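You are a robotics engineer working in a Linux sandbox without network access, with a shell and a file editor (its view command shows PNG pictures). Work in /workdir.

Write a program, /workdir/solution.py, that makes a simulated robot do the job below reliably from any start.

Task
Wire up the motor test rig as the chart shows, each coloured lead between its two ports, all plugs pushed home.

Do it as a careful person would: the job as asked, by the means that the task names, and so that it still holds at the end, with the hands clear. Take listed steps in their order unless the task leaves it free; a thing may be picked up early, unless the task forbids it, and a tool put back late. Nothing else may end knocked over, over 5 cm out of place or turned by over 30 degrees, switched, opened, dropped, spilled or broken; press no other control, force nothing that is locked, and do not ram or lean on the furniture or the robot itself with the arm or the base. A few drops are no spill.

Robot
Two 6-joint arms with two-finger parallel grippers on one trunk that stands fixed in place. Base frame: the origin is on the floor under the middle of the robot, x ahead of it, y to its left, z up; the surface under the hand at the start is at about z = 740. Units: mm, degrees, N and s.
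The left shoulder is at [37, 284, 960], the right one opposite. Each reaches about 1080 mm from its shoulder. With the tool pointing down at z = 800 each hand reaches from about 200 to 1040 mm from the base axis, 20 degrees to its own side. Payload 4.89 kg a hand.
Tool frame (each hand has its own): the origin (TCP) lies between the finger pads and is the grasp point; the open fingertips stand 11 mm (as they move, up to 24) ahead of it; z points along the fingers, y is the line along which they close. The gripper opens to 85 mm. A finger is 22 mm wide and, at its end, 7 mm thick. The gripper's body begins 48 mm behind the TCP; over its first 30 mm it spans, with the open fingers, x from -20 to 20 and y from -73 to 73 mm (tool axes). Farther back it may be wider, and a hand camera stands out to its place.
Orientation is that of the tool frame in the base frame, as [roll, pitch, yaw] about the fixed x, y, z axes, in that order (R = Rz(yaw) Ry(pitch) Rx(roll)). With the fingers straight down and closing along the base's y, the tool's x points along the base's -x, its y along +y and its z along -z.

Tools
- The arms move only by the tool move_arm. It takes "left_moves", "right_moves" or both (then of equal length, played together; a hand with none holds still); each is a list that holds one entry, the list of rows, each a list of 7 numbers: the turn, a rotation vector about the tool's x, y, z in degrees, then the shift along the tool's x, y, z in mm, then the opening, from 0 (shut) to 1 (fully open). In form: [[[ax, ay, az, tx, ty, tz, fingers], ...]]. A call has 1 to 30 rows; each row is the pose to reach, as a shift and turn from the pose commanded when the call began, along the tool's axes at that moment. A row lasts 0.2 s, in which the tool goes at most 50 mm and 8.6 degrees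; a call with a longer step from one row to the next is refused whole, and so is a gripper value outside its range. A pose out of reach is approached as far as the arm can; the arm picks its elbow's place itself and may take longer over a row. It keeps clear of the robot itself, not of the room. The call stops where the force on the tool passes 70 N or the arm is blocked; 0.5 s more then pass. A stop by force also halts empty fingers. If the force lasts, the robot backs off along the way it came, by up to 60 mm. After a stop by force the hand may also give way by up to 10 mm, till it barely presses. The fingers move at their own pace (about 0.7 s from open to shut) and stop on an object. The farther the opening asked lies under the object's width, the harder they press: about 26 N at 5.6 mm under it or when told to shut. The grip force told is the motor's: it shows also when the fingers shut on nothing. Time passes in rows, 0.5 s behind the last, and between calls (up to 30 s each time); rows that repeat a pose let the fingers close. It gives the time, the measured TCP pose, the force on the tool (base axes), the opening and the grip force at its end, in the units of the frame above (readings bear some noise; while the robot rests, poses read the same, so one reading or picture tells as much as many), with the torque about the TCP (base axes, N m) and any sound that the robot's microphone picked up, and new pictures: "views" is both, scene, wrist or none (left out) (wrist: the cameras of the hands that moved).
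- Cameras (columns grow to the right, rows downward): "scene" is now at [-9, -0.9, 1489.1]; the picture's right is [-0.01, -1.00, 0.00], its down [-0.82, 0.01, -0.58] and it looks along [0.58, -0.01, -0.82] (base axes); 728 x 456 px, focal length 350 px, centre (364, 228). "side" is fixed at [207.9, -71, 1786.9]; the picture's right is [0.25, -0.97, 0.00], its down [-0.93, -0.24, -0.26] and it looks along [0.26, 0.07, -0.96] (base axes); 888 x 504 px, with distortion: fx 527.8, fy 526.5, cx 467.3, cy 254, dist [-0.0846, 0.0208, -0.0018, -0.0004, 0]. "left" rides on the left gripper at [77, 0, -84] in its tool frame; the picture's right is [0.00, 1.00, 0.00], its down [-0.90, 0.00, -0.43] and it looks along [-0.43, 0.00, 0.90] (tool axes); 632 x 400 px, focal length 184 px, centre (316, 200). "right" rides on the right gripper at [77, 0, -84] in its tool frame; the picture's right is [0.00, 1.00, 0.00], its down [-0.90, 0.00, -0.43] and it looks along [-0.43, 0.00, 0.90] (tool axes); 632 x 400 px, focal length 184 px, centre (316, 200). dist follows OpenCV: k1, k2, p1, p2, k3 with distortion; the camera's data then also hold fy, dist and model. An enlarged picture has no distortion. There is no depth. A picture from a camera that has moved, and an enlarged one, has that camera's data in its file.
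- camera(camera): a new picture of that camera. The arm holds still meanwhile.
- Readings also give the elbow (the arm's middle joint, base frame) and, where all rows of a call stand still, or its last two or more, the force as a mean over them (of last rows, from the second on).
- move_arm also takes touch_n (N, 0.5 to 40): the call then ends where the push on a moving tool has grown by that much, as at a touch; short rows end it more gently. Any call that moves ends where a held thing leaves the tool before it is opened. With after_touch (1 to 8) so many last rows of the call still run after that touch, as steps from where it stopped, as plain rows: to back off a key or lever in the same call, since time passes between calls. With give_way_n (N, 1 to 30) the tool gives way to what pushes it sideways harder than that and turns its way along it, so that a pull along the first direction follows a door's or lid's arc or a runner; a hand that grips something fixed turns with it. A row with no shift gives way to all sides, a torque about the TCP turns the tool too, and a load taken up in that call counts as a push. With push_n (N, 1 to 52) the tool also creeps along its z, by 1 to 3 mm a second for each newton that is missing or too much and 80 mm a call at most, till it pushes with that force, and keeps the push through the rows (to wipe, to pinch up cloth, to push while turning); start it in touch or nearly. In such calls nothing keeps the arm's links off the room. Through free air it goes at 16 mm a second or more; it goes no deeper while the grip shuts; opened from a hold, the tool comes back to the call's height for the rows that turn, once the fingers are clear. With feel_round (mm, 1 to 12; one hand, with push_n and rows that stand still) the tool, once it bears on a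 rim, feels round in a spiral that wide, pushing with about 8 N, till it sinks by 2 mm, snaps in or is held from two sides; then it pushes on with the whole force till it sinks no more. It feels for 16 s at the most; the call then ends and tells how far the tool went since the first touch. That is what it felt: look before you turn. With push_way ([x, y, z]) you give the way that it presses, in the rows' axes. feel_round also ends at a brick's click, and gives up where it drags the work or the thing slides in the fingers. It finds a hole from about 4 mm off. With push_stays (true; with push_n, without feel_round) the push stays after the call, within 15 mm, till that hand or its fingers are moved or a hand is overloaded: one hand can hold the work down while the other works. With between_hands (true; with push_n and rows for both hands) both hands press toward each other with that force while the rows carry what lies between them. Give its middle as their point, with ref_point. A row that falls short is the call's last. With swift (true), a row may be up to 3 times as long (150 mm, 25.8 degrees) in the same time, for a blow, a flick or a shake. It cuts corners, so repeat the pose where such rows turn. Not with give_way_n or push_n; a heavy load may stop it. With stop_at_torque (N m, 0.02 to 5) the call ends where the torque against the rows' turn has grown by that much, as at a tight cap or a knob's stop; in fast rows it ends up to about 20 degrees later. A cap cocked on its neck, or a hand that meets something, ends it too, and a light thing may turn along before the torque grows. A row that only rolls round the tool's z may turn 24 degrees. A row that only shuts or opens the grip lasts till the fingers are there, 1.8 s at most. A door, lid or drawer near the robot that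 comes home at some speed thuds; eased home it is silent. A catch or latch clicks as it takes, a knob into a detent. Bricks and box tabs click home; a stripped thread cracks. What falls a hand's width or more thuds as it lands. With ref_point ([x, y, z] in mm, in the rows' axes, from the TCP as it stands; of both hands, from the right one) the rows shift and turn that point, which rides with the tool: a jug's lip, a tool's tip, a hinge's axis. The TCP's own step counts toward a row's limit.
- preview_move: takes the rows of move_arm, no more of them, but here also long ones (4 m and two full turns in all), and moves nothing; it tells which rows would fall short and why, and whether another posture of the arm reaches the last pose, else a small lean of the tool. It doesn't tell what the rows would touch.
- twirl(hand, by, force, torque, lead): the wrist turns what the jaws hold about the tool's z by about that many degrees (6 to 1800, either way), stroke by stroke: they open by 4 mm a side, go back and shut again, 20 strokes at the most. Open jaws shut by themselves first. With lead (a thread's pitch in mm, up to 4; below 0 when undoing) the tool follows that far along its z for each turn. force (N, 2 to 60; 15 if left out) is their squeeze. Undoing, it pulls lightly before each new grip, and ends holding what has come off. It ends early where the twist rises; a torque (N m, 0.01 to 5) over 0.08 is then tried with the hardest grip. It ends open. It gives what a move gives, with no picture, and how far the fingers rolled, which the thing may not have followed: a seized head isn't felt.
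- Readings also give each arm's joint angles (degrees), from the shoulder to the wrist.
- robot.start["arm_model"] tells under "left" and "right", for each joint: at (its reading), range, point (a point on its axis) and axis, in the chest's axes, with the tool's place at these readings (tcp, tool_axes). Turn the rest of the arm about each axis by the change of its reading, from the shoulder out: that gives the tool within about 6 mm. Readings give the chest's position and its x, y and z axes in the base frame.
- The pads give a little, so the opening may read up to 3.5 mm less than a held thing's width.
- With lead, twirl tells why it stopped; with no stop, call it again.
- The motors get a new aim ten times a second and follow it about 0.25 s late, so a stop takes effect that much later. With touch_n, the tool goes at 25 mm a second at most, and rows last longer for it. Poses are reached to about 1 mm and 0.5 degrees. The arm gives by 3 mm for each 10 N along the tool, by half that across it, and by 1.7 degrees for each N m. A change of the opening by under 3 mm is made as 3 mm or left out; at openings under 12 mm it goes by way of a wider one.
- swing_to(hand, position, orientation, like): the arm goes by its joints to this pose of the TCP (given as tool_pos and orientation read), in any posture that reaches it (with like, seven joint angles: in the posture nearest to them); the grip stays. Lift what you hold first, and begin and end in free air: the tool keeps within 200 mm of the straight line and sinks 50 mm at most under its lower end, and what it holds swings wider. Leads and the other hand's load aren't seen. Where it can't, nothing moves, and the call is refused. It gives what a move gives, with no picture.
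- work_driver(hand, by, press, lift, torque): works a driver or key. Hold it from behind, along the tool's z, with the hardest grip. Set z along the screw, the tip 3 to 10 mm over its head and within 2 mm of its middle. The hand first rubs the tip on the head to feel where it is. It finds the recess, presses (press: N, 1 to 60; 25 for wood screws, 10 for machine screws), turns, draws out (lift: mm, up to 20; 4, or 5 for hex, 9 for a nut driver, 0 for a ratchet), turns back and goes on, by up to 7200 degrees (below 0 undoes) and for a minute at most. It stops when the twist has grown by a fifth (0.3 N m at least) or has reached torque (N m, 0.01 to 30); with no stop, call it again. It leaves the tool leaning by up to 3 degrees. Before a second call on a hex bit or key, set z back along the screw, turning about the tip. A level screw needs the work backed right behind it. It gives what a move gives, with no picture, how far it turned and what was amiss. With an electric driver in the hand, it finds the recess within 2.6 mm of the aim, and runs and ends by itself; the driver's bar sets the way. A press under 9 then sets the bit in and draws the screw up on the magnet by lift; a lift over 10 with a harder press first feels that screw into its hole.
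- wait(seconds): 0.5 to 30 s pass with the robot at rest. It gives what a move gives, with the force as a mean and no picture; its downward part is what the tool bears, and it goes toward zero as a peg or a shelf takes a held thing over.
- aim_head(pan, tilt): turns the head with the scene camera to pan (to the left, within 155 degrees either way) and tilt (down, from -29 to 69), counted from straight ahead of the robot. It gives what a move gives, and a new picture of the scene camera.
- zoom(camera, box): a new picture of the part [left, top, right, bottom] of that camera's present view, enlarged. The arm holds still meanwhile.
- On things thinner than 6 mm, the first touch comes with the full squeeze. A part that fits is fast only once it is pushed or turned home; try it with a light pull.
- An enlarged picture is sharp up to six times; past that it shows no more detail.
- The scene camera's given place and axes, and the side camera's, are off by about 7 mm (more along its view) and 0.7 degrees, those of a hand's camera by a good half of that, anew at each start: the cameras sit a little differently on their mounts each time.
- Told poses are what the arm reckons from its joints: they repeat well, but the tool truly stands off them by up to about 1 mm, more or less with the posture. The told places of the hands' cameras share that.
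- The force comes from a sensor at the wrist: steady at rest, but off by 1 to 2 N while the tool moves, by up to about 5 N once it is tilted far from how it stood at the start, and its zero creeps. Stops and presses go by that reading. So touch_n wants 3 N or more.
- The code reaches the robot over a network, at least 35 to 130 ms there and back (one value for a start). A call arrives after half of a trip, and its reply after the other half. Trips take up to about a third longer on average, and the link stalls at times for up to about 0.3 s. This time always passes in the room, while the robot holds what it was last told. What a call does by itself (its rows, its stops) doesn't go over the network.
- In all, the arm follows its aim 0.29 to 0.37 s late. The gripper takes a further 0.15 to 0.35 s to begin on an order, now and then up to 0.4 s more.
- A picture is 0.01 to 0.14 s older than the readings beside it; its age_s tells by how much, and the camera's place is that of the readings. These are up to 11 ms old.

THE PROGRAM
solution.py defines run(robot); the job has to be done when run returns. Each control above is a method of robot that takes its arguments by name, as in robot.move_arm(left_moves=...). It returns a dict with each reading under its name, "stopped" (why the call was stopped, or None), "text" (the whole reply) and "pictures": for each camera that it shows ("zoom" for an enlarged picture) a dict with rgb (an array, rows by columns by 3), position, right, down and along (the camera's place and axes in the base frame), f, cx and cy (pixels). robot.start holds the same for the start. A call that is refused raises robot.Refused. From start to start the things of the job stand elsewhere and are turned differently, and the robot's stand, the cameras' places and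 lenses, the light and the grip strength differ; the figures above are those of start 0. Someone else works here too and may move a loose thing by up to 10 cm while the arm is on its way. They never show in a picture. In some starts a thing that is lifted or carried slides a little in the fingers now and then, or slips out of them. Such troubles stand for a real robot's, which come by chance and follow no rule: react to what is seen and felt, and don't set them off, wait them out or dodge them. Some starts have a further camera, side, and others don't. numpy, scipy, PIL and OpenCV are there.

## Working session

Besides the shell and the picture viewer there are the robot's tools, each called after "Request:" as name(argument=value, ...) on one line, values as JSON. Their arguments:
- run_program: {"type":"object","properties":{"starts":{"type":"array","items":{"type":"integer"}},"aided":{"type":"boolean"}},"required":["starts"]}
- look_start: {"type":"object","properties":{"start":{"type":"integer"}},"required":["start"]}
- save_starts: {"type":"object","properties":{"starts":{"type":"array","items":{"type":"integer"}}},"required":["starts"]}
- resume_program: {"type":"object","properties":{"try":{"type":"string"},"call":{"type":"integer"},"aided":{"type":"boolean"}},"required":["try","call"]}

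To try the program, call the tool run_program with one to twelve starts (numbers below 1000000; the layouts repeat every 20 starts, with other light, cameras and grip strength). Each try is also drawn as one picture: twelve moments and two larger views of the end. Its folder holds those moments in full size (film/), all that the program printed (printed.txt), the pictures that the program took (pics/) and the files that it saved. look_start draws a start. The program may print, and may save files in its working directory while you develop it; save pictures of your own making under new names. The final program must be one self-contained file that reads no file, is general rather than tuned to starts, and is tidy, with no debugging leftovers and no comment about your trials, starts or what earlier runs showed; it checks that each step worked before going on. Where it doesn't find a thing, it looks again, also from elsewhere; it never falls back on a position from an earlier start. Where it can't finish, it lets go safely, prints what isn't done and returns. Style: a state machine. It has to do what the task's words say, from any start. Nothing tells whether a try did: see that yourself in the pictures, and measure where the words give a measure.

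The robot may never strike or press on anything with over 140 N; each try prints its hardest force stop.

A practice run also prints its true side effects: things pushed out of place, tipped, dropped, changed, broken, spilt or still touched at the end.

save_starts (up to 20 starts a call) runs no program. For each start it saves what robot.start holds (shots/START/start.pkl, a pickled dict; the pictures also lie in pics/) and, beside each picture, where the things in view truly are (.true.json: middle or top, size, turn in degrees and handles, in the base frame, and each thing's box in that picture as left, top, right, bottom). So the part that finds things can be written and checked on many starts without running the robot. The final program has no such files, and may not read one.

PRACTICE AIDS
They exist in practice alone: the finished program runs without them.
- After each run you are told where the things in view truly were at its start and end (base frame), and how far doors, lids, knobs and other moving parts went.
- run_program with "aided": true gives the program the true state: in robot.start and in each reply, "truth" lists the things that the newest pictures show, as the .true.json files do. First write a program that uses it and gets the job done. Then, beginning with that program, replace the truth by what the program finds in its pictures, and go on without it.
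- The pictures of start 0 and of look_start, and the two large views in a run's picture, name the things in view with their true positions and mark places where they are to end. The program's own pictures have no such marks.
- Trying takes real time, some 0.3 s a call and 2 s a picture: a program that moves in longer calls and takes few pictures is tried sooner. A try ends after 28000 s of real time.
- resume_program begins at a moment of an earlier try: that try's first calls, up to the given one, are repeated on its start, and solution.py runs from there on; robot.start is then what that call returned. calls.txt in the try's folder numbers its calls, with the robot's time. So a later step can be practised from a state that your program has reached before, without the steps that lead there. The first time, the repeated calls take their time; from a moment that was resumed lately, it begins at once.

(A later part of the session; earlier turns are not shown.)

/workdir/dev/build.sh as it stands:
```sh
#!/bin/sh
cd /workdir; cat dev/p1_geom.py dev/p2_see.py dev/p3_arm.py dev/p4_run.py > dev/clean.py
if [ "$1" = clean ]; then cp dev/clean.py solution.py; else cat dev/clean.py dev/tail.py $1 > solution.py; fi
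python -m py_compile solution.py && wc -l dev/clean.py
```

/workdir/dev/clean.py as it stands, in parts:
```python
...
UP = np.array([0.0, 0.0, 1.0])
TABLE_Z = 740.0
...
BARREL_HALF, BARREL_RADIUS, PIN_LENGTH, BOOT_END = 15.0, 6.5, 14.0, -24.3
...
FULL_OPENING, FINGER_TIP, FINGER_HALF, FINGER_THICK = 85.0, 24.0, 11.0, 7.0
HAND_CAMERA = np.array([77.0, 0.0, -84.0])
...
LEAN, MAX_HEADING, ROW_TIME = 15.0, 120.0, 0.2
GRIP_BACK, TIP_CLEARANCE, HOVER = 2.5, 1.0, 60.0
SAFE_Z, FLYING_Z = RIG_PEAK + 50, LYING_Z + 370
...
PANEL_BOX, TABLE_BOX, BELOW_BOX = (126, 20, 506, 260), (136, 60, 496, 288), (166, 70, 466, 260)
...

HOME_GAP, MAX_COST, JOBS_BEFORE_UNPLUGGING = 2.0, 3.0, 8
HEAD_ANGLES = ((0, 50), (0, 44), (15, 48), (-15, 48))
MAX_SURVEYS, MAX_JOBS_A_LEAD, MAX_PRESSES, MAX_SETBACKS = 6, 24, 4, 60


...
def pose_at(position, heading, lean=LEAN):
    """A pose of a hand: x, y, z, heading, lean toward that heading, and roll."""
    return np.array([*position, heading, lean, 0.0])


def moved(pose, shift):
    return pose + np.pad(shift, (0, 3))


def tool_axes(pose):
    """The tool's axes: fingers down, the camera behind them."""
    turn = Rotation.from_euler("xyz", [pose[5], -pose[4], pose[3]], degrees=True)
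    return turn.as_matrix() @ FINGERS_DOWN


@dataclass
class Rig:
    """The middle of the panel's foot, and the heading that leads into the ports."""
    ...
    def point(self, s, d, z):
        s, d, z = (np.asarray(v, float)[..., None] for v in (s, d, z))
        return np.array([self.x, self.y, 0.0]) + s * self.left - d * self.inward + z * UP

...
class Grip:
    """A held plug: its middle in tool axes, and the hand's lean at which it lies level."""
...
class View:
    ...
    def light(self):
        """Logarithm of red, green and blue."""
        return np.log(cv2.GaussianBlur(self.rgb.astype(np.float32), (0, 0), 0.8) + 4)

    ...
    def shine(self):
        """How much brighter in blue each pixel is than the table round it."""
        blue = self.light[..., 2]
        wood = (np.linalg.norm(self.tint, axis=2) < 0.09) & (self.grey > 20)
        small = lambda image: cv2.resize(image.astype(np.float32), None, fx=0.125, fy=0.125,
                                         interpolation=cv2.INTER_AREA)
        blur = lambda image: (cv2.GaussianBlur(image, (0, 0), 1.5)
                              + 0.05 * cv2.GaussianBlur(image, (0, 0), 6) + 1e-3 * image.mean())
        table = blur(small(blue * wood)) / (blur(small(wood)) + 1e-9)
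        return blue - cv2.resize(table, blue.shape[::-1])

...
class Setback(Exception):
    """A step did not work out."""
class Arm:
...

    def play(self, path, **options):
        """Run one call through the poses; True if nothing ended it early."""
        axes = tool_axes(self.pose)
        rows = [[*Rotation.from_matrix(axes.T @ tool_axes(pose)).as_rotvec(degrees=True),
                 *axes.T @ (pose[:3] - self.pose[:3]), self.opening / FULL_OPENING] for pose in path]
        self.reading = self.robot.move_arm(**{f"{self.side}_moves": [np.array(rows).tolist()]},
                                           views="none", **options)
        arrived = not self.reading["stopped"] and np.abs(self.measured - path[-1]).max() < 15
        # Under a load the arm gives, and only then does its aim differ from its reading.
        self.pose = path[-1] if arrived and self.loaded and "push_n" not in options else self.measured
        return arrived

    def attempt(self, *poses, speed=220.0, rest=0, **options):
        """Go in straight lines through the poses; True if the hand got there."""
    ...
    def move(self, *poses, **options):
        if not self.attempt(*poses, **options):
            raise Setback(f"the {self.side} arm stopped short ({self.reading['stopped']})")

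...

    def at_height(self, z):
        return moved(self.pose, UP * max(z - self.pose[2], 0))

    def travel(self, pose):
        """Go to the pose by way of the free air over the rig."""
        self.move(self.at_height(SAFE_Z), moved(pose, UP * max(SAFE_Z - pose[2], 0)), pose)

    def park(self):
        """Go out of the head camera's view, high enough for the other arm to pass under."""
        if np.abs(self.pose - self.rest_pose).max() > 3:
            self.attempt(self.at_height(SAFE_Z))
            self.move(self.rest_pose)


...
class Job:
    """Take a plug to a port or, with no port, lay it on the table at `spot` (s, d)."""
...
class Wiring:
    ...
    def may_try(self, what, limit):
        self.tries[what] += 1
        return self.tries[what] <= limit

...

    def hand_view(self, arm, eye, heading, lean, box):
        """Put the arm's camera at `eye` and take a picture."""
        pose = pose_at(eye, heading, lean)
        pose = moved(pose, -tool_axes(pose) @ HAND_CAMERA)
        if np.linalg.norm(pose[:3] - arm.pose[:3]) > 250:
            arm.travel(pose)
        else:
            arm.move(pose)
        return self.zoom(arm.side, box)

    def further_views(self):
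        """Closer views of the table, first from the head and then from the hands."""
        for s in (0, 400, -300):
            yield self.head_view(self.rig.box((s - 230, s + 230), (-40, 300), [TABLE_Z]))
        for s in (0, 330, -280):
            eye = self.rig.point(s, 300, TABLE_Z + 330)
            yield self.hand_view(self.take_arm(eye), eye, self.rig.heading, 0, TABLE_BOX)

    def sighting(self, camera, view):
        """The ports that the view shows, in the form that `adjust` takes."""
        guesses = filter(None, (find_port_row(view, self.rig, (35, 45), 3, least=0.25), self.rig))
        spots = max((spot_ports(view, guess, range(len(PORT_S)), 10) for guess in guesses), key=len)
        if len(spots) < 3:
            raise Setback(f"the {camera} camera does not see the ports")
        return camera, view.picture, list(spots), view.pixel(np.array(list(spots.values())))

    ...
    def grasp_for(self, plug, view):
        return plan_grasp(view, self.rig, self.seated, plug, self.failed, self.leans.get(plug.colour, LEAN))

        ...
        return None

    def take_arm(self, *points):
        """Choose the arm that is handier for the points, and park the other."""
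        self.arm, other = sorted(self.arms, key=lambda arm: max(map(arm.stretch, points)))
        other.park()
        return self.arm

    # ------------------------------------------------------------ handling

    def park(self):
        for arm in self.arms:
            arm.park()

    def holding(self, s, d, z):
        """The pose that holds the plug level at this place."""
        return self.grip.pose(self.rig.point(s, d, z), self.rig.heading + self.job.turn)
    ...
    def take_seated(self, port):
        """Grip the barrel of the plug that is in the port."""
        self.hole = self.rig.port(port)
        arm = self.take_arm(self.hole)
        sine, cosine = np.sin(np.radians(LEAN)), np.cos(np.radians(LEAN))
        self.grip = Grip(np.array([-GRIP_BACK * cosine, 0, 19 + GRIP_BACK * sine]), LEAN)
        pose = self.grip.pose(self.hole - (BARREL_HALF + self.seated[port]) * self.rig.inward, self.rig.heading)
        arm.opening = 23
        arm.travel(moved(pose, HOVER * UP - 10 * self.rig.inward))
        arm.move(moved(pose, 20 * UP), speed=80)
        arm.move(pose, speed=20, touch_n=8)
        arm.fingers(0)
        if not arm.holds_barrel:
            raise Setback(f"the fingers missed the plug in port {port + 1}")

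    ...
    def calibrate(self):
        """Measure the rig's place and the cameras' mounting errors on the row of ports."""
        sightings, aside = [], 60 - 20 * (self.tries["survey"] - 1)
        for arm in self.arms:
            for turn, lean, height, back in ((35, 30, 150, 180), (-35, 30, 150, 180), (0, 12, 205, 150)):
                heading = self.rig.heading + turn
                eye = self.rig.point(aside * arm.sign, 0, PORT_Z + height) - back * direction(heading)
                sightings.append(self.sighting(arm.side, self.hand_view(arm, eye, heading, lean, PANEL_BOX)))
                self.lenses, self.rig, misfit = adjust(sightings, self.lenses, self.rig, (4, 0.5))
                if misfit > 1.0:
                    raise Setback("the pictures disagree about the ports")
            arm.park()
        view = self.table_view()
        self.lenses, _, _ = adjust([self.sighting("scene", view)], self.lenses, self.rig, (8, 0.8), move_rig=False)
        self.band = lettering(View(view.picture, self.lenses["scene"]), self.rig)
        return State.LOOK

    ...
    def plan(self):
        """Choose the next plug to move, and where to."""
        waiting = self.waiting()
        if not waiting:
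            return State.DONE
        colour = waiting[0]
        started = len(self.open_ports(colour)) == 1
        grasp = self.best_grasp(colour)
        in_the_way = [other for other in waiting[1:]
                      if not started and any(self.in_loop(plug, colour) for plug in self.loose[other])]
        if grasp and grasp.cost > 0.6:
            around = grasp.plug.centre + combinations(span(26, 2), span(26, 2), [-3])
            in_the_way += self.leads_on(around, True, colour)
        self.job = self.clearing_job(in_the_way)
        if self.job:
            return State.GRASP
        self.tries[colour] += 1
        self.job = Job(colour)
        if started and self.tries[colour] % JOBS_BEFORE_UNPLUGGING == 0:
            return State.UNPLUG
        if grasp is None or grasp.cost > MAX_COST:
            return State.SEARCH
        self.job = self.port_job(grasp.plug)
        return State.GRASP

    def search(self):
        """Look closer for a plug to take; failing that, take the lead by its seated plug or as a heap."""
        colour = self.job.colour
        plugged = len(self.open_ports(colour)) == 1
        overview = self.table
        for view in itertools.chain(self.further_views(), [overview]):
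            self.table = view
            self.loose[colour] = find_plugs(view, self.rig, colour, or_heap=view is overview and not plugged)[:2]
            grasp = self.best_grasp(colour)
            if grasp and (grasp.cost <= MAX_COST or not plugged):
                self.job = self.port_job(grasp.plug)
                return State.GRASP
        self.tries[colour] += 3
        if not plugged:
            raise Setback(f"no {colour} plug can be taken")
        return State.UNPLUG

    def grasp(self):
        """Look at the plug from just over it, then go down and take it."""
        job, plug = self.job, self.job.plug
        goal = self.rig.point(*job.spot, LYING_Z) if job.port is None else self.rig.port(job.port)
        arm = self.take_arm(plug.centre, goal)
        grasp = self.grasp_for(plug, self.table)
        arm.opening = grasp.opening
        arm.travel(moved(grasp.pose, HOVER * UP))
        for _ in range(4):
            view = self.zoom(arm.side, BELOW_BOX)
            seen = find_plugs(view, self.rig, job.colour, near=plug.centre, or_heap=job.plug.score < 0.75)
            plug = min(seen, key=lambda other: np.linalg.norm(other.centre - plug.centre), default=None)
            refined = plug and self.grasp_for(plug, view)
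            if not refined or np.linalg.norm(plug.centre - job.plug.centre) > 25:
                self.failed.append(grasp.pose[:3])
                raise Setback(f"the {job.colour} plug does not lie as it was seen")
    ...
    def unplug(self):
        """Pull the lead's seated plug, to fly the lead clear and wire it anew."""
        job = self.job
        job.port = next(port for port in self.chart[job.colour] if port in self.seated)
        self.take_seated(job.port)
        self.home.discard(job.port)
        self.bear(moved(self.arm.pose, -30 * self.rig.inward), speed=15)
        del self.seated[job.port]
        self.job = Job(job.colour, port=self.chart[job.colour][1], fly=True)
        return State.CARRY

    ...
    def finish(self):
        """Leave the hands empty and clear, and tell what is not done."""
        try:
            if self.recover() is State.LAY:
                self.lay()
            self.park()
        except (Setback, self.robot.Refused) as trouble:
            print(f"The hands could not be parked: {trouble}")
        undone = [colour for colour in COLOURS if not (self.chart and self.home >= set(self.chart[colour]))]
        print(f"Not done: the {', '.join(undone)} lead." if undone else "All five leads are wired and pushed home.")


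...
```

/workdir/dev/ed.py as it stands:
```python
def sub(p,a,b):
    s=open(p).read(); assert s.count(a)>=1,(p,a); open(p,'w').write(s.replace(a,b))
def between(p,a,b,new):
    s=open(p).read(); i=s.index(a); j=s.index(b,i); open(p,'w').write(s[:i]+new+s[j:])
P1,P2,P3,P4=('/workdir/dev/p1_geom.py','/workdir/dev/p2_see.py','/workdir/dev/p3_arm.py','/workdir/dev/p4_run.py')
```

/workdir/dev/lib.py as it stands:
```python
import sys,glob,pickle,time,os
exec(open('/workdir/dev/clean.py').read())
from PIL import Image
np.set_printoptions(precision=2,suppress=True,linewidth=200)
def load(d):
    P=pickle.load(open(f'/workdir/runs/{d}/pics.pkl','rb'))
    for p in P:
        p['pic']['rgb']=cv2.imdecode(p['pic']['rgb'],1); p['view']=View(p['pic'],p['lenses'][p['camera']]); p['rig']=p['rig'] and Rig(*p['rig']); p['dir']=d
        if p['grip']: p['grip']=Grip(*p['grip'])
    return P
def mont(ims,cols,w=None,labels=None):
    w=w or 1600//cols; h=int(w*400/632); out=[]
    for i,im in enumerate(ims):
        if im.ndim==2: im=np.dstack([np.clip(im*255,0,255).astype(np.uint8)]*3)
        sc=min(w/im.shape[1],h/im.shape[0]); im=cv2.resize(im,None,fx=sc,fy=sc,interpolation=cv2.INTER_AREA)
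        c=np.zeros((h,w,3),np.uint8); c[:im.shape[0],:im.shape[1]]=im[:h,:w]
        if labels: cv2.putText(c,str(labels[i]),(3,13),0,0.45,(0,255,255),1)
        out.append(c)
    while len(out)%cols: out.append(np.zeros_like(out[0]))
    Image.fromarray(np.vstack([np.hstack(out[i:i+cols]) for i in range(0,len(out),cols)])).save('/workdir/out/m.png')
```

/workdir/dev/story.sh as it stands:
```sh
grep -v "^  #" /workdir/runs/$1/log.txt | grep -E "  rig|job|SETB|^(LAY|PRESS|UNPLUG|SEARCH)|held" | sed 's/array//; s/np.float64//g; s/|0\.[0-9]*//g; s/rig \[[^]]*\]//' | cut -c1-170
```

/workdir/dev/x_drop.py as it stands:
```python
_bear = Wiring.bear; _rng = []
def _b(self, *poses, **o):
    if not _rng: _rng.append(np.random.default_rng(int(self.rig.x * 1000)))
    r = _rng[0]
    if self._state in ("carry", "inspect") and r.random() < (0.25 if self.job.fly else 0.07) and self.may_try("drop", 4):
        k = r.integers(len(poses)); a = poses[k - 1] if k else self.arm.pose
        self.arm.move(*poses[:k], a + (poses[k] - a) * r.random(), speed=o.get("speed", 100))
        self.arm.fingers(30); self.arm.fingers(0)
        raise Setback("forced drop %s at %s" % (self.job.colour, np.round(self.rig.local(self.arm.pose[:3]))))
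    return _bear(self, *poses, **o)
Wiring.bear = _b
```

```bash
cd /workdir && python - <<'E'
exec(open('dev/ed.py').read())
sub(P1,'''@dataclass
class Rig:''','''def camera_at(eye, heading, lean):
    """The pose of a hand that puts its camera at `eye`."""
    pose = pose_at(eye, heading, lean)
    return moved(pose, -tool_axes(pose) @ HAND_CAMERA)


@dataclass
class Rig:''')
between(P3,"    def play(self, path","        arrived = not","""    def moves(self, path):
        \"\"\"The poses as the robot takes them: rows of steps from the present pose.\"\"\"
        axes = tool_axes(self.pose)
        rows = [[*Rotation.from_matrix(axes.T @ tool_axes(pose)).as_rotvec(degrees=True),
                 *axes.T @ (pose[:3] - self.pose[:3]), self.opening / FULL_OPENING] for pose in path]
        return {f"{self.side}_moves": [np.array(rows).tolist()]}

    def route(self, pose):
        \"\"\"The way to the pose through the free air over the rig.\"\"\"
        return raised(self.pose), raised(pose), pose

    def reaches(self, pose):
        return "fall short" not in self.robot.preview_move(**self.moves(self.route(pose)))["text"]

    def play(self, path, **options):
        \"\"\"Run one call through the poses; True if nothing ended it early.\"\"\"
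        self.reading = self.robot.move_arm(**self.moves(path), views="none", **options)
""")
between(P3,"    def at_height(self","    def park(self","""    def travel(self, pose):
        self.move(*self.route(pose))

""")
sub(P3,"self.attempt(self.at_height(SAFE_Z))","self.attempt(raised(self.pose))")
sub(P1,'''def tool_axes(pose):''','''def raised(pose):
    """The pose, lifted into the free air over the rig if it is lower."""
    return moved(pose, UP * max(SAFE_Z - pose[2], 0))


def tool_axes(pose):''')
between(P4,"    def hand_view(self","        if np.linalg.norm(pose[:3] - arm.pose","""    def hand_view(self, arm, pose, box):
""")
sub(P4,'''            eye = self.rig.point(s, 300, TABLE_Z + 330)
            yield self.hand_view(self.take_arm(eye), eye, self.rig.heading, 0, TABLE_BOX)
''','''            pose = camera_at(self.rig.point(s, 300, TABLE_Z + 330), self.rig.heading, 0)
            yield self.hand_view(self.take_arm(pose), pose, TABLE_BOX)
''')
sub(P4,'''                sightings.append(self.sighting(arm.side, self.hand_view(arm, eye, heading, lean, PANEL_BOX)))
''','''                view = self.hand_view(arm, camera_at(eye, heading, lean), PANEL_BOX)
                sightings.append(self.sighting(arm.side, view))
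''')
between(P4,"    def take_arm(self","    # ------------------------------------------------------------ handling","""    def take_arm(self, pose, *goals):
        \"\"\"Choose the handier of the arms that reach the pose, and park the other.\"\"\"
        arms = sorted(self.arms, key=lambda arm: max(map(arm.stretch, (pose, *goals))))
        for arm, other in itertools.permutations(arms):
            other.park()
            if arm.reaches(pose):
                self.arm = arm
                return arm
        self.failed.append(pose[:3])
        raise Setback("neither arm reaches the place")

""")
sub(P4,'''        arm = self.take_arm(self.hole)
        sine''','''        sine''')
sub(P4,'''        arm.opening = 23
''','''        arm = self.take_arm(pose)
        arm.opening = 23
''')
sub(P4,'''        arm = self.take_arm(plug.centre, goal)
        grasp = self.grasp_for(plug, self.table)
''','''        grasp = self.grasp_for(plug, self.table)
        arm = self.take_arm(grasp.pose, goal)
''')
E
grep -n "at_height\|take_arm\|hand_view" dev/p*.py; sh dev/build.sh dev/x_drop.py
```

```text
dev/p4_run.py:78:    def hand_view(self, arm, pose, box):
dev/p4_run.py:91:            yield self.hand_view(self.take_arm(pose), pose, TABLE_BOX)
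dev/p4_run.py:181:    def take_arm(self, pose, *goals):
dev/p4_run.py:237:        arm = self.take_arm(pose)
dev/p4_run.py:274:                view = self.hand_view(arm, camera_at(eye, heading, lean), PANEL_BOX)
dev/p4_run.py:359:        arm = self.take_arm(grasp.pose, goal)
1249 dev/clean.py
```

```bash
cd /workdir && python - <<'E'
exec(open('dev/ed.py').read())
sub(P4,'''        self.grip = Grip(np.array([-GRIP_BACK * cosine, 0, 19 + GRIP_BACK * sine]), LEAN)
        pose = self.grip.pose(self.hole - (BARREL_HALF + self.seated[port]) * self.rig.inward, self.rig.heading)
        arm = self.take_arm(pose)
        arm.opening = 23
''','''        grip = Grip(np.array([-GRIP_BACK * cosine, 0, 19 + GRIP_BACK * sine]), LEAN)
        pose = grip.pose(self.hole - (BARREL_HALF + self.seated[port]) * self.rig.inward, self.rig.heading)
        arm = self.take_arm(pose)
        arm.opening, self.grip = 23, grip
''')
E
sh dev/build.sh; n=$(grep -n -m1 "b(-111,47" runs/024_start46/log.txt | cut -d: -f1); sed -n "$((n-3)),$((n+32))p" runs/024_start46/log.txt | cut -c1-200
```

```text
1249 dev/clean.py
  #240 t=432.0 r n=3  [-161.5   33.7  969.9] F [-1.1, -0.7, -0.7] w 22.5 0.0  
  #241 t=435.4 r n=13  [-278.6  260.4 1449.3] F [-0.5, 0.2, -0.1] w 22.5 0.0  
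  #242 zoom scene
   rig [580. -46.   6.] r(411,204,5|0.98) r(377,219,-5|0.96) g(-266,99,29|0.92) g(-223,123,29|0.92) b(-111,47,29|0.94) y(319,204,37|0.95) y(218,157,10|0.94)
CHECK
  #243 zoom scene
   seats -3.0|0.00 -3.0|0.00 -3.0|0.00 -3.0|0.00 -3.0|0.00 -3.0|0.00 -3.0|0.00 0.0|0.89 -1.2|1.00 0.0|0.88
PLAN
   grasp? (17, array([ 0., 15.]), 'rough', 1.91, 0.94)
   job blue 5 None  [-111.    47.1  746.5]
GRASP
   grasp? (17, array([ 0., 15.]), 'rough', 1.91, 0.94)
  #244 t=441.1 r n=18  [-127.6   82.9  826.2] F [-0.4, -0.6, -1.1] w 17.2 0.0  
  #245 zoom right
SETBACK the blue plug does not lie as it was seen
RECOVER
  #246 t=443.2 r n=4  [-128.    82.8  826.2] F [-0.3, -0.5, -0.8] w 22.5 0.0  
  #247 t=444.9 r n=5  [-127.9   82.7  885.9] F [-0.6, -0.6, -1.1] w 22.5 0.0  
LOOK
  #248 t=446.0 r n=2  [-127.3   82.7  970.6] F [-0.5, -0.1, -0.6] w 22.5 0.1  
  #249 t=449.4 r n=13  [-277.5  261.  1449.7] F [-0.6, 0.7, -0.5] w 22.5 0.0  
  #250 zoom scene
   rig [580. -46.   6.] r(411,204,5|0.98) r(377,219,-5|0.96) g(-266,99,28|0.93) g(-223,123,29|0.93) b(-111,47,29|0.95) y(319,204,37|0.95) y(217,157,9|0.93)
CHECK
  #251 zoom scene
   seats -3.0|0.00 -3.0|0.00 -3.0|0.00 -3.0|0.00 -3.0|0.00 -3.0|0.00 -3.0|0.00 0.0|0.89 -1.2|1.00 0.0|0.88
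PLAN
   grasp? (17, array([ 0., 15.]), 'rough', 2.61, 0.95)
   job blue 5 None  [-111.    47.   746.5]
GRASP
   grasp? (17, array([ 0., 15.]), 'rough', 2.61, 0.95)
  #252 t=455.2 r n=18  [-129.    79.9  826.1] F [-0.6, 0.2, -0.8] w 17.2 0.1  
  #253 zoom right
SETBACK the blue plug does not lie as it was seen
RECOVER
  #254 t=457.4 r n=4  [-129.1   79.7  826. ] F [-0.5, 0.4, -1.0] w 22.5 0.0  
```

```bash
cd /workdir && cat dev/show.py; python dev/show.py 2 024_start46:242,245,253,243
```

```text
# show.py COLS dir:n,n,n dir:state ...
exec(open('/workdir/dev/lib.py').read())
ims=[];lab=[]
for a in sys.argv[2:]:
    d,sel=a.split(':'); sel=sel.split(',')
    for p in load(d):
        if str(p['n']) in sel or p['state'] in sel: ims.append(p['pic']['rgb']); lab.append(f"{d} #{p['n']} {p['state']}")
mont(ims,int(sys.argv[1]),labels=lab)
```

View /workdir/out/m.png

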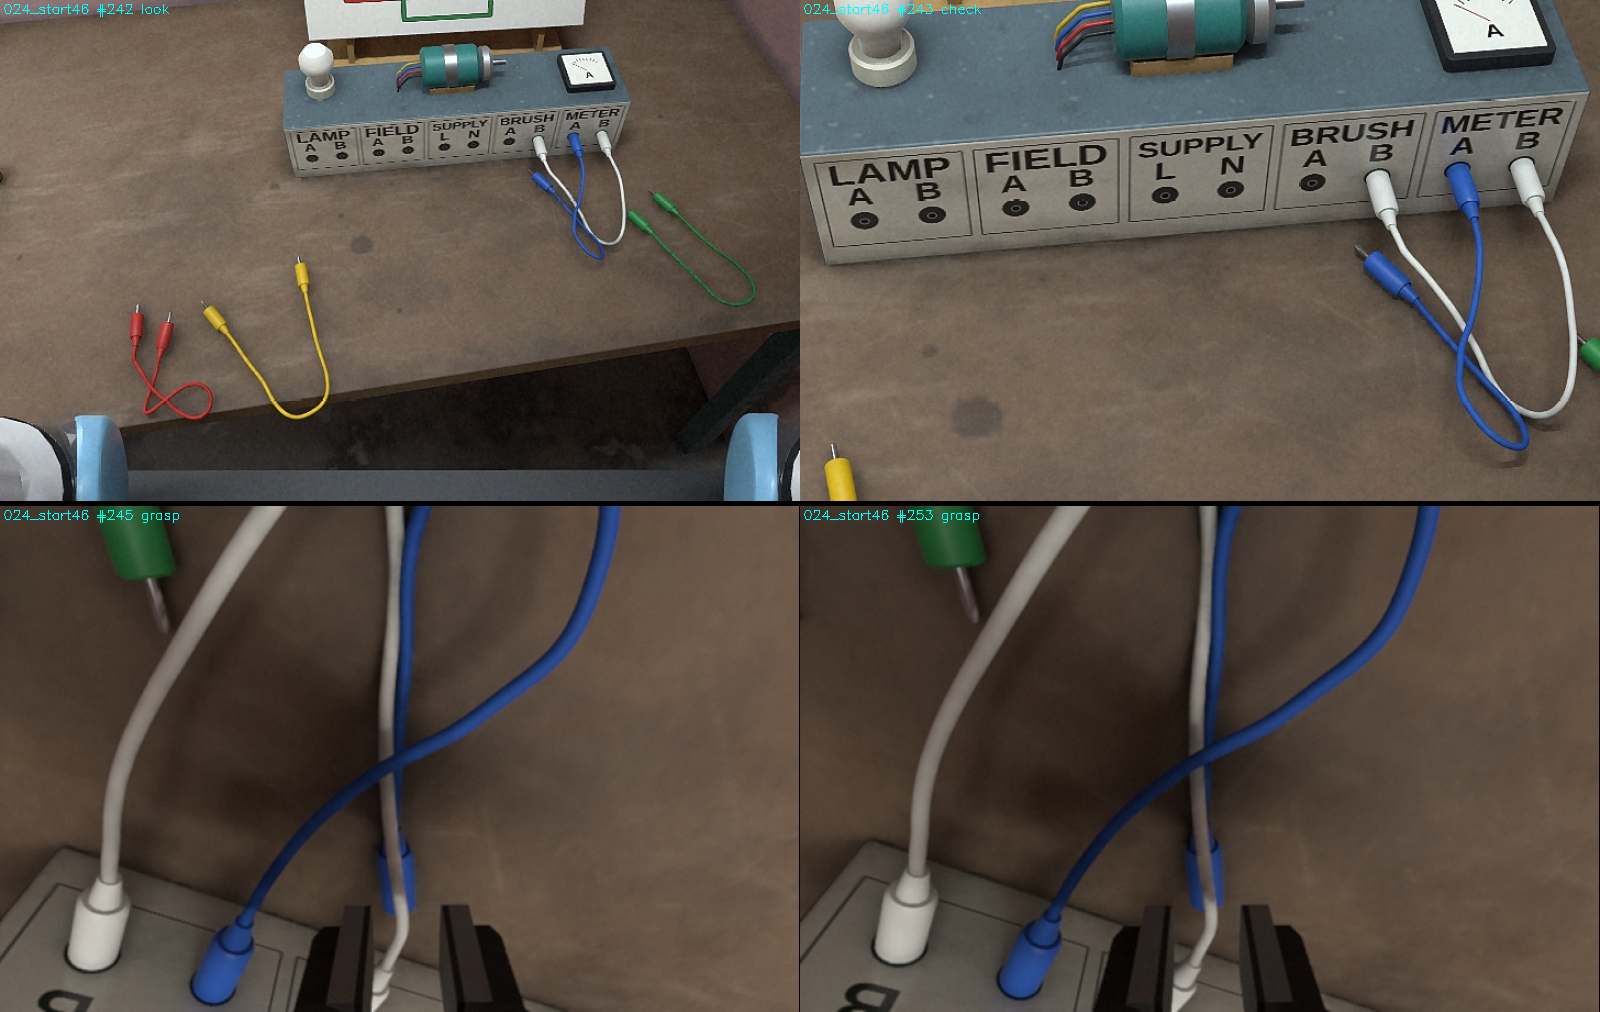

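```bash
cd /workdir && python - <<'E'
exec(open('dev/ed.py').read())
sub(P4,"self.job = Job(job.colour, port=self.chart[job.colour][1], fly=True)","self.job = Job(job.colour, port=self.chart[job.colour][1], fly=True, run_in=180)")
E
sh dev/build.sh; sed -n 238,244p runs/024_start46/calls.txt | cut -c1-100
```

```text
1249 dev/clean.py
238 429.0 s move_arm
239 430.7 s move_arm
240 432.0 s move_arm
241 435.4 s move_arm
242 435.5 s zoom
243 436.4 s zoom
244 441.1 s move_arm
```

Request:
resume_program(try="024_start46", call=241, aided=true)

```text
start 46: the program ran to its end; ended at 1161 s after 449 calls; force stops 0; side effects: none; picture: runs/026_start46/film.png
truly, at the start (base frame, mm): yellow test lead middle [385.0, -170.0, 743.0]; yellow plug middle [483.0, -138.0, 747.0], turned -86.0 degrees; yellow plug middle [486.0, -188.0, 747.0], turned -86.0 degrees; red test lead middle [382.0, 52.0, 745.0]; red plug middle [444.0, 133.0, 747.0], turned -50.0 degrees; red plug middle [472.0, 100.0, 747.0], turned -49.0 degrees; green test lead middle [417.0, -358.0, 743.0]; green plug middle [483.0, -279.0, 747.0], turned -54.0 degrees; green plug middle [512.0, -320.0, 747.0], turned -54.0 degrees; blue test lead middle [344.0, 27.0, 744.0]; blue plug middle [444.0, 52.0, 747.0], turned -88.0 degrees; blue plug middle [441.0, -13.0, 747.0], turned -101.0 degrees; white test lead middle [394.0, -61.0, 743.0]; white plug middle [494.0, -39.0, 747.0], turned -92.0 degrees; white plug middle [492.0, -89.0, 747.0], turned -92.0 degrees; motor test rig middle [634.0, -40.0, 830.0], turned -84.0 degrees
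truly, at the end (base frame, mm): yellow test lead middle [456.0, 91.0, 771.0]; yellow plug middle [556.0, 62.0, 782.0], turned 96.0 degrees; yellow plug middle [546.0, 151.0, 782.0], turned 96.0 degrees; red test lead middle [478.0, 36.0, 768.0]; red plug middle [550.0, 111.0, 782.0], turned 96.0 degrees; red plug middle [565.0, -28.0, 782.0], turned 96.0 degrees; green test lead middle [479.0, -61.0, 759.0]; green plug middle [560.0, 22.0, 782.0], turned -84.0 degrees; green plug middle [575.0, -117.0, 782.0], turned -84.0 degrees; blue test lead middle [492.0, -144.0, 769.0]; blue plug middle [585.0, -207.0, 782.0], turned -84.0 degrees; blue plug middle [570.0, -68.0, 782.0], turned 54.0 degrees; white test lead middle [494.0, -224.0, 771.0]; white plug middle [580.0, -157.0, 782.0], turned -112.0 degrees; white plug middle [589.0, -246.0, 782.0], turned 96.0 degrees
GRASP: the blue plug does not lie as it was seen
GRASP: the blue plug does not lie as it was seen
GRASP: the blue plug does not lie as it was seen
INSPECT: the red plug sits askew in the fingers
GRASP: the red plug does not lie as it was seen
GRASP: the red plug does not lie as it was seen
GRASP: the red plug does not lie as it was seen
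GRASP: the red plug does not lie as it was seen
GRASP: the red plug does not lie as it was seen
All five leads are wired and pushed home.
```

```bash
cd /workdir && sh dev/story.sh 026_start46 | cut -c1-140; python - <<'E'
exec(open('dev/lib.py').read())
P=load('026_start46')
sel=[p for p in P if p['colour']=='red' and p['state'] in('grasp','inspect')]
print([p['n'] for p in sel])
sel=sel[:12]
mont([p['pic']['rgb'] for p in sel],4,labels=[f"{p['n']} {p['state']}" for p in sel])
E
```

```text
    r(411,204,5) r(377,219,-5) g(-223,123,29) g(-266,99,28) b(-111,47,29) y(218,158,10) y(320,203,38)
PRESS
    r(411,203,5) r(377,219,-5) g(-223,123,29) g(-266,99,28) b(-111,47,30) y(217,158,10) y(320,203,38)
PRESS
    r(411,204,5) r(377,219,-5) g(-223,123,29) g(-266,98,28) b(-111,46,29) y(217,157,10) y(320,203,38)
PRESS
    r(411,204,5) r(377,219,-5) g(-223,123,29) g(-266,99,28) b(-111,47,30) y(217,158,10) y(320,204,38)
   job blue 5 None  [-110.6   46.6  746.5]
SETBACK the blue plug does not lie as it was seen
    r(411,204,5) r(377,219,-5) g(-223,123,29) g(-266,99,28) b(-111,47,30) y(217,158,10) y(320,203,38)
   job blue 5 None  [-110.8   47.   746.5]
SETBACK the blue plug does not lie as it was seen
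    r(411,204,5) r(377,219,-5) g(-223,123,29) g(-266,99,28) b(-111,47,30) y(217,158,10) y(320,203,38)
   job blue None None  None
SEARCH
SETBACK the blue plug does not lie as it was seen
    r(411,204,5) r(377,219,-5) g(-223,123,29) g(-267,99,28) b(-111,47,30) y(217,157,10) y(320,203,38)
   job blue None None  None
SEARCH
UNPLUG
   held [-3.5  1.3 19.8] 15.5 score 0.90
    r(412,203,6) r(377,219,-5) g(-223,123,29) g(-266,99,28) b(-38,128,93) y(217,158,10) y(320,203,38)
   job blue None None  None
UNPLUG
   held [-3.7  1.8 20. ] 15.0 score 0.92
    r(411,204,5) r(377,219,-5) g(-223,123,29) g(-266,99,28) b(-23,156,100) b(-161,153,-87) y(217,158,10) y(320,203,37)
   job blue 5 None  [-22.5 155.8 746.5]
   held [-3.5  1.7 21.8] 14.5 score 0.75
    r(411,204,5) r(377,219,-5) g(-223,123,29) g(-266,98,28) y(217,157,10) y(320,203,38)
   job green 6 None fly [-266.5   98.4  746.5]
   held [-2.7  1.2 21.7] 14.0 score 0.84
    r(411,203,5) r(377,219,-5) g(103,84,55) y(217,157,10) y(320,203,38)
   job green 3 None  [102.7  83.7 746.5]
   held [-2.6  1.2 22.1] 15.0 score 0.78
    r(411,204,5) r(377,219,-5) g(65,26,9) y(218,157,10) y(320,203,38)
   job red 4 None fly [377.2 219.  746.5]
   held [-2.1  1.5 18.7] 3.5 score 0.82
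SETBACK the red plug sits askew in the fingers
LAY
    r(133,118,11) r(100,129,-0) g(64,26,9) y(217,157,10) y(320,203,38)
   job red 4 None fly [ 99.9 129.1 746.5]
   held [-5.6  1.3 22.2] 12.5 score 0.80
    r(79,71,73) g(64,26,9) y(217,158,10) y(320,203,38)
   job red 1 None  [ 78.7  70.7 746.5]
SETBACK the red plug does not lie as it was seen
    r(79,71,73) y(217,158,10) y(320,203,37)
   job red 1 None  [ 78.5  70.6 746.5]
SETBACK the red plug does not lie as it was seen
    r(79,71,73) y(217,158,10) y(320,203,38)
   job red 1 None  [ 78.7  70.7 746.5]
SETBACK the red plug does not lie as it was seen
    r(78,71,73) g(64,26,9) y(217,157,10) y(320,203,38)
   job red 1 None  [ 78.5  70.7 746.5]
SETBACK the red plug does not lie as it was seen
    r(79,71,73) y(217,158,10) y(320,203,37)
   job red 1 None  [ 78.7  70.7 746.5]
SETBACK the red plug does not lie as it was seen
    r(79,71,73) y(217,157,10) y(320,203,38)
   job red None None  None
UNPLUG
   held [-1.5  1.5 19.3] 14.5 score 0.78
    r(67,170,163) g(65,26,8) y(217,158,10) y(320,203,37)
   job red 1 None  [ 66.6 169.9 746.5]
LAY
    r(149,122,98) g(64,26,9) y(218,157,10) y(320,203,38)
   job red 1 None  [148.9 122.3 746.5]
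   held [-4.8  0.5 18.8] 31.0 score 0.72
    y(217,158,10) y(320,203,38)
   job yellow 2 None fly [217.4 157.7 746.5]
   held [-2.7  0.7 21.4] 15.0 score 0.86
    g(65,26,9) y(263,133,67)
   job yellow 0 None  [263.3 133.4 746.5]
   held [-2.7  0.8 21.8] 13.0 score 0.85
    g(-75,25,-6)
   job yellow 0 None  [263.3 133.4 746.5]
[232, 241, 256, 265, 281, 290, 299, 308, 310, 312, 321, 338, 356, 375, 377, 385]
```

View /workdir/out/m.png

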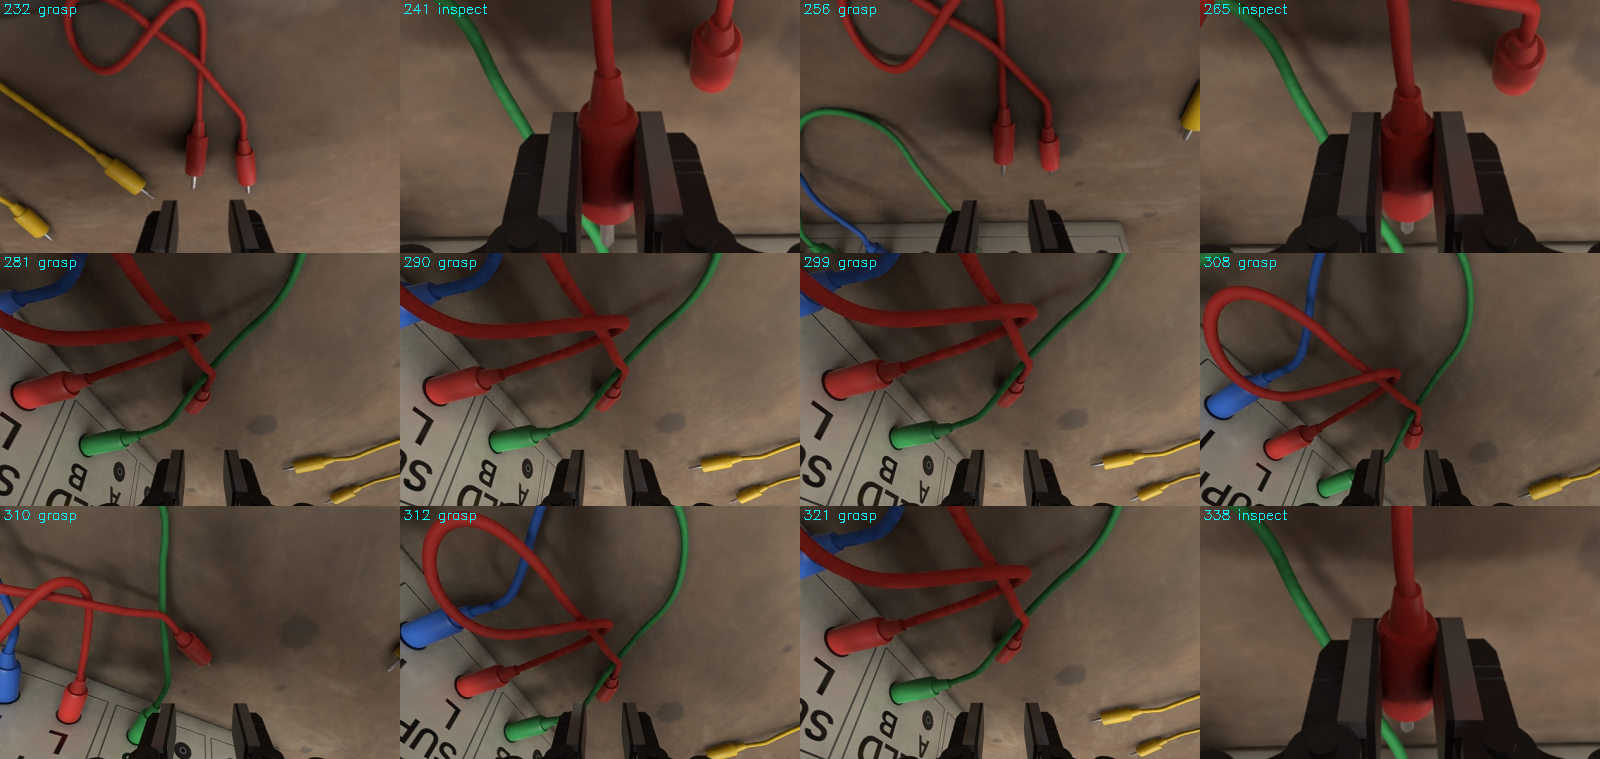

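```bash
cd /workdir && python - <<'E'
exec(open('dev/ed.py').read())
sub(P4,"        if started and self.tries[colour] % JOBS_BEFORE_UNPLUGGING == 0:\n","        if started and not self.may_try((\"second plug\", colour), JOBS_BEFORE_UNPLUGGING):\n")
sub(P4,"""        job.port = next(port for port in self.chart[job.colour] if port in self.seated)
""","""        self.tries["second plug", job.colour] = 0
        job.port = next(port for port in self.chart[job.colour] if port in self.seated)
""")
sub(P4,"        self.tries[colour] += 3\n","        self.tries[colour] += JOBS_A_VAIN_SEARCH\n")
sub(P1,"HOME_GAP, MAX_COST, JOBS_BEFORE_UNPLUGGING = 2.0, 3.0, 8\nHEAD_ANGLES = ((0, 50), (0, 44), (15, 48), (-15, 48))\nMAX_SURVEYS, MAX_JOBS_A_LEAD, MAX_PRESSES, MAX_SETBACKS = 6, 24, 4, 60\n",
"""# A plug that stands out by more than HOME_GAP is not home; a grasp dearer than MAX_COST is not tried.
HOME_GAP, MAX_COST = 2.0, 3.0

# Trying again.
HEAD_ANGLES = ((0, 50), (0, 44), (15, 48), (-15, 48))
MAX_SURVEYS, MAX_PRESSES, MAX_SETBACKS = 6, 4, 60
MAX_JOBS_A_LEAD, JOBS_BEFORE_UNPLUGGING, JOBS_A_VAIN_SEARCH = 30, 5, 3
""")
sub(P4,'''print(f"Not done: the {', '.join(undone)} lead." if undone else "All five leads are wired and pushed home.")''','''print(f"Leads not wired: {', '.join(undone)}." if undone else "All five leads are wired and pushed home.")''')
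between(P1,"        blue = self.light[..., 2]\n        wood =","        table = blur(",'''        def small(image):
            return cv2.resize(image.astype(np.float32), None, fx=0.125, fy=0.125, interpolation=cv2.INTER_AREA)

        def blur(image):
            return (cv2.GaussianBlur(image, (0, 0), 1.5) + 0.05 * cv2.GaussianBlur(image, (0, 0), 6)
                    + 1e-3 * image.mean())

        blue = self.light[..., 2]
        wood = (np.linalg.norm(self.tint, axis=2) < 0.09) & (self.grey > 20)
''')
E
sh dev/build.sh dev/x_drop.py; awk 'length>115{print FILENAME": "FNR": "length}' dev/p*.py; python -m pyflakes dev/clean.py 2>&1 | head
```

```text
1257 dev/clean.py
python3.13: No module named pyflakes
```

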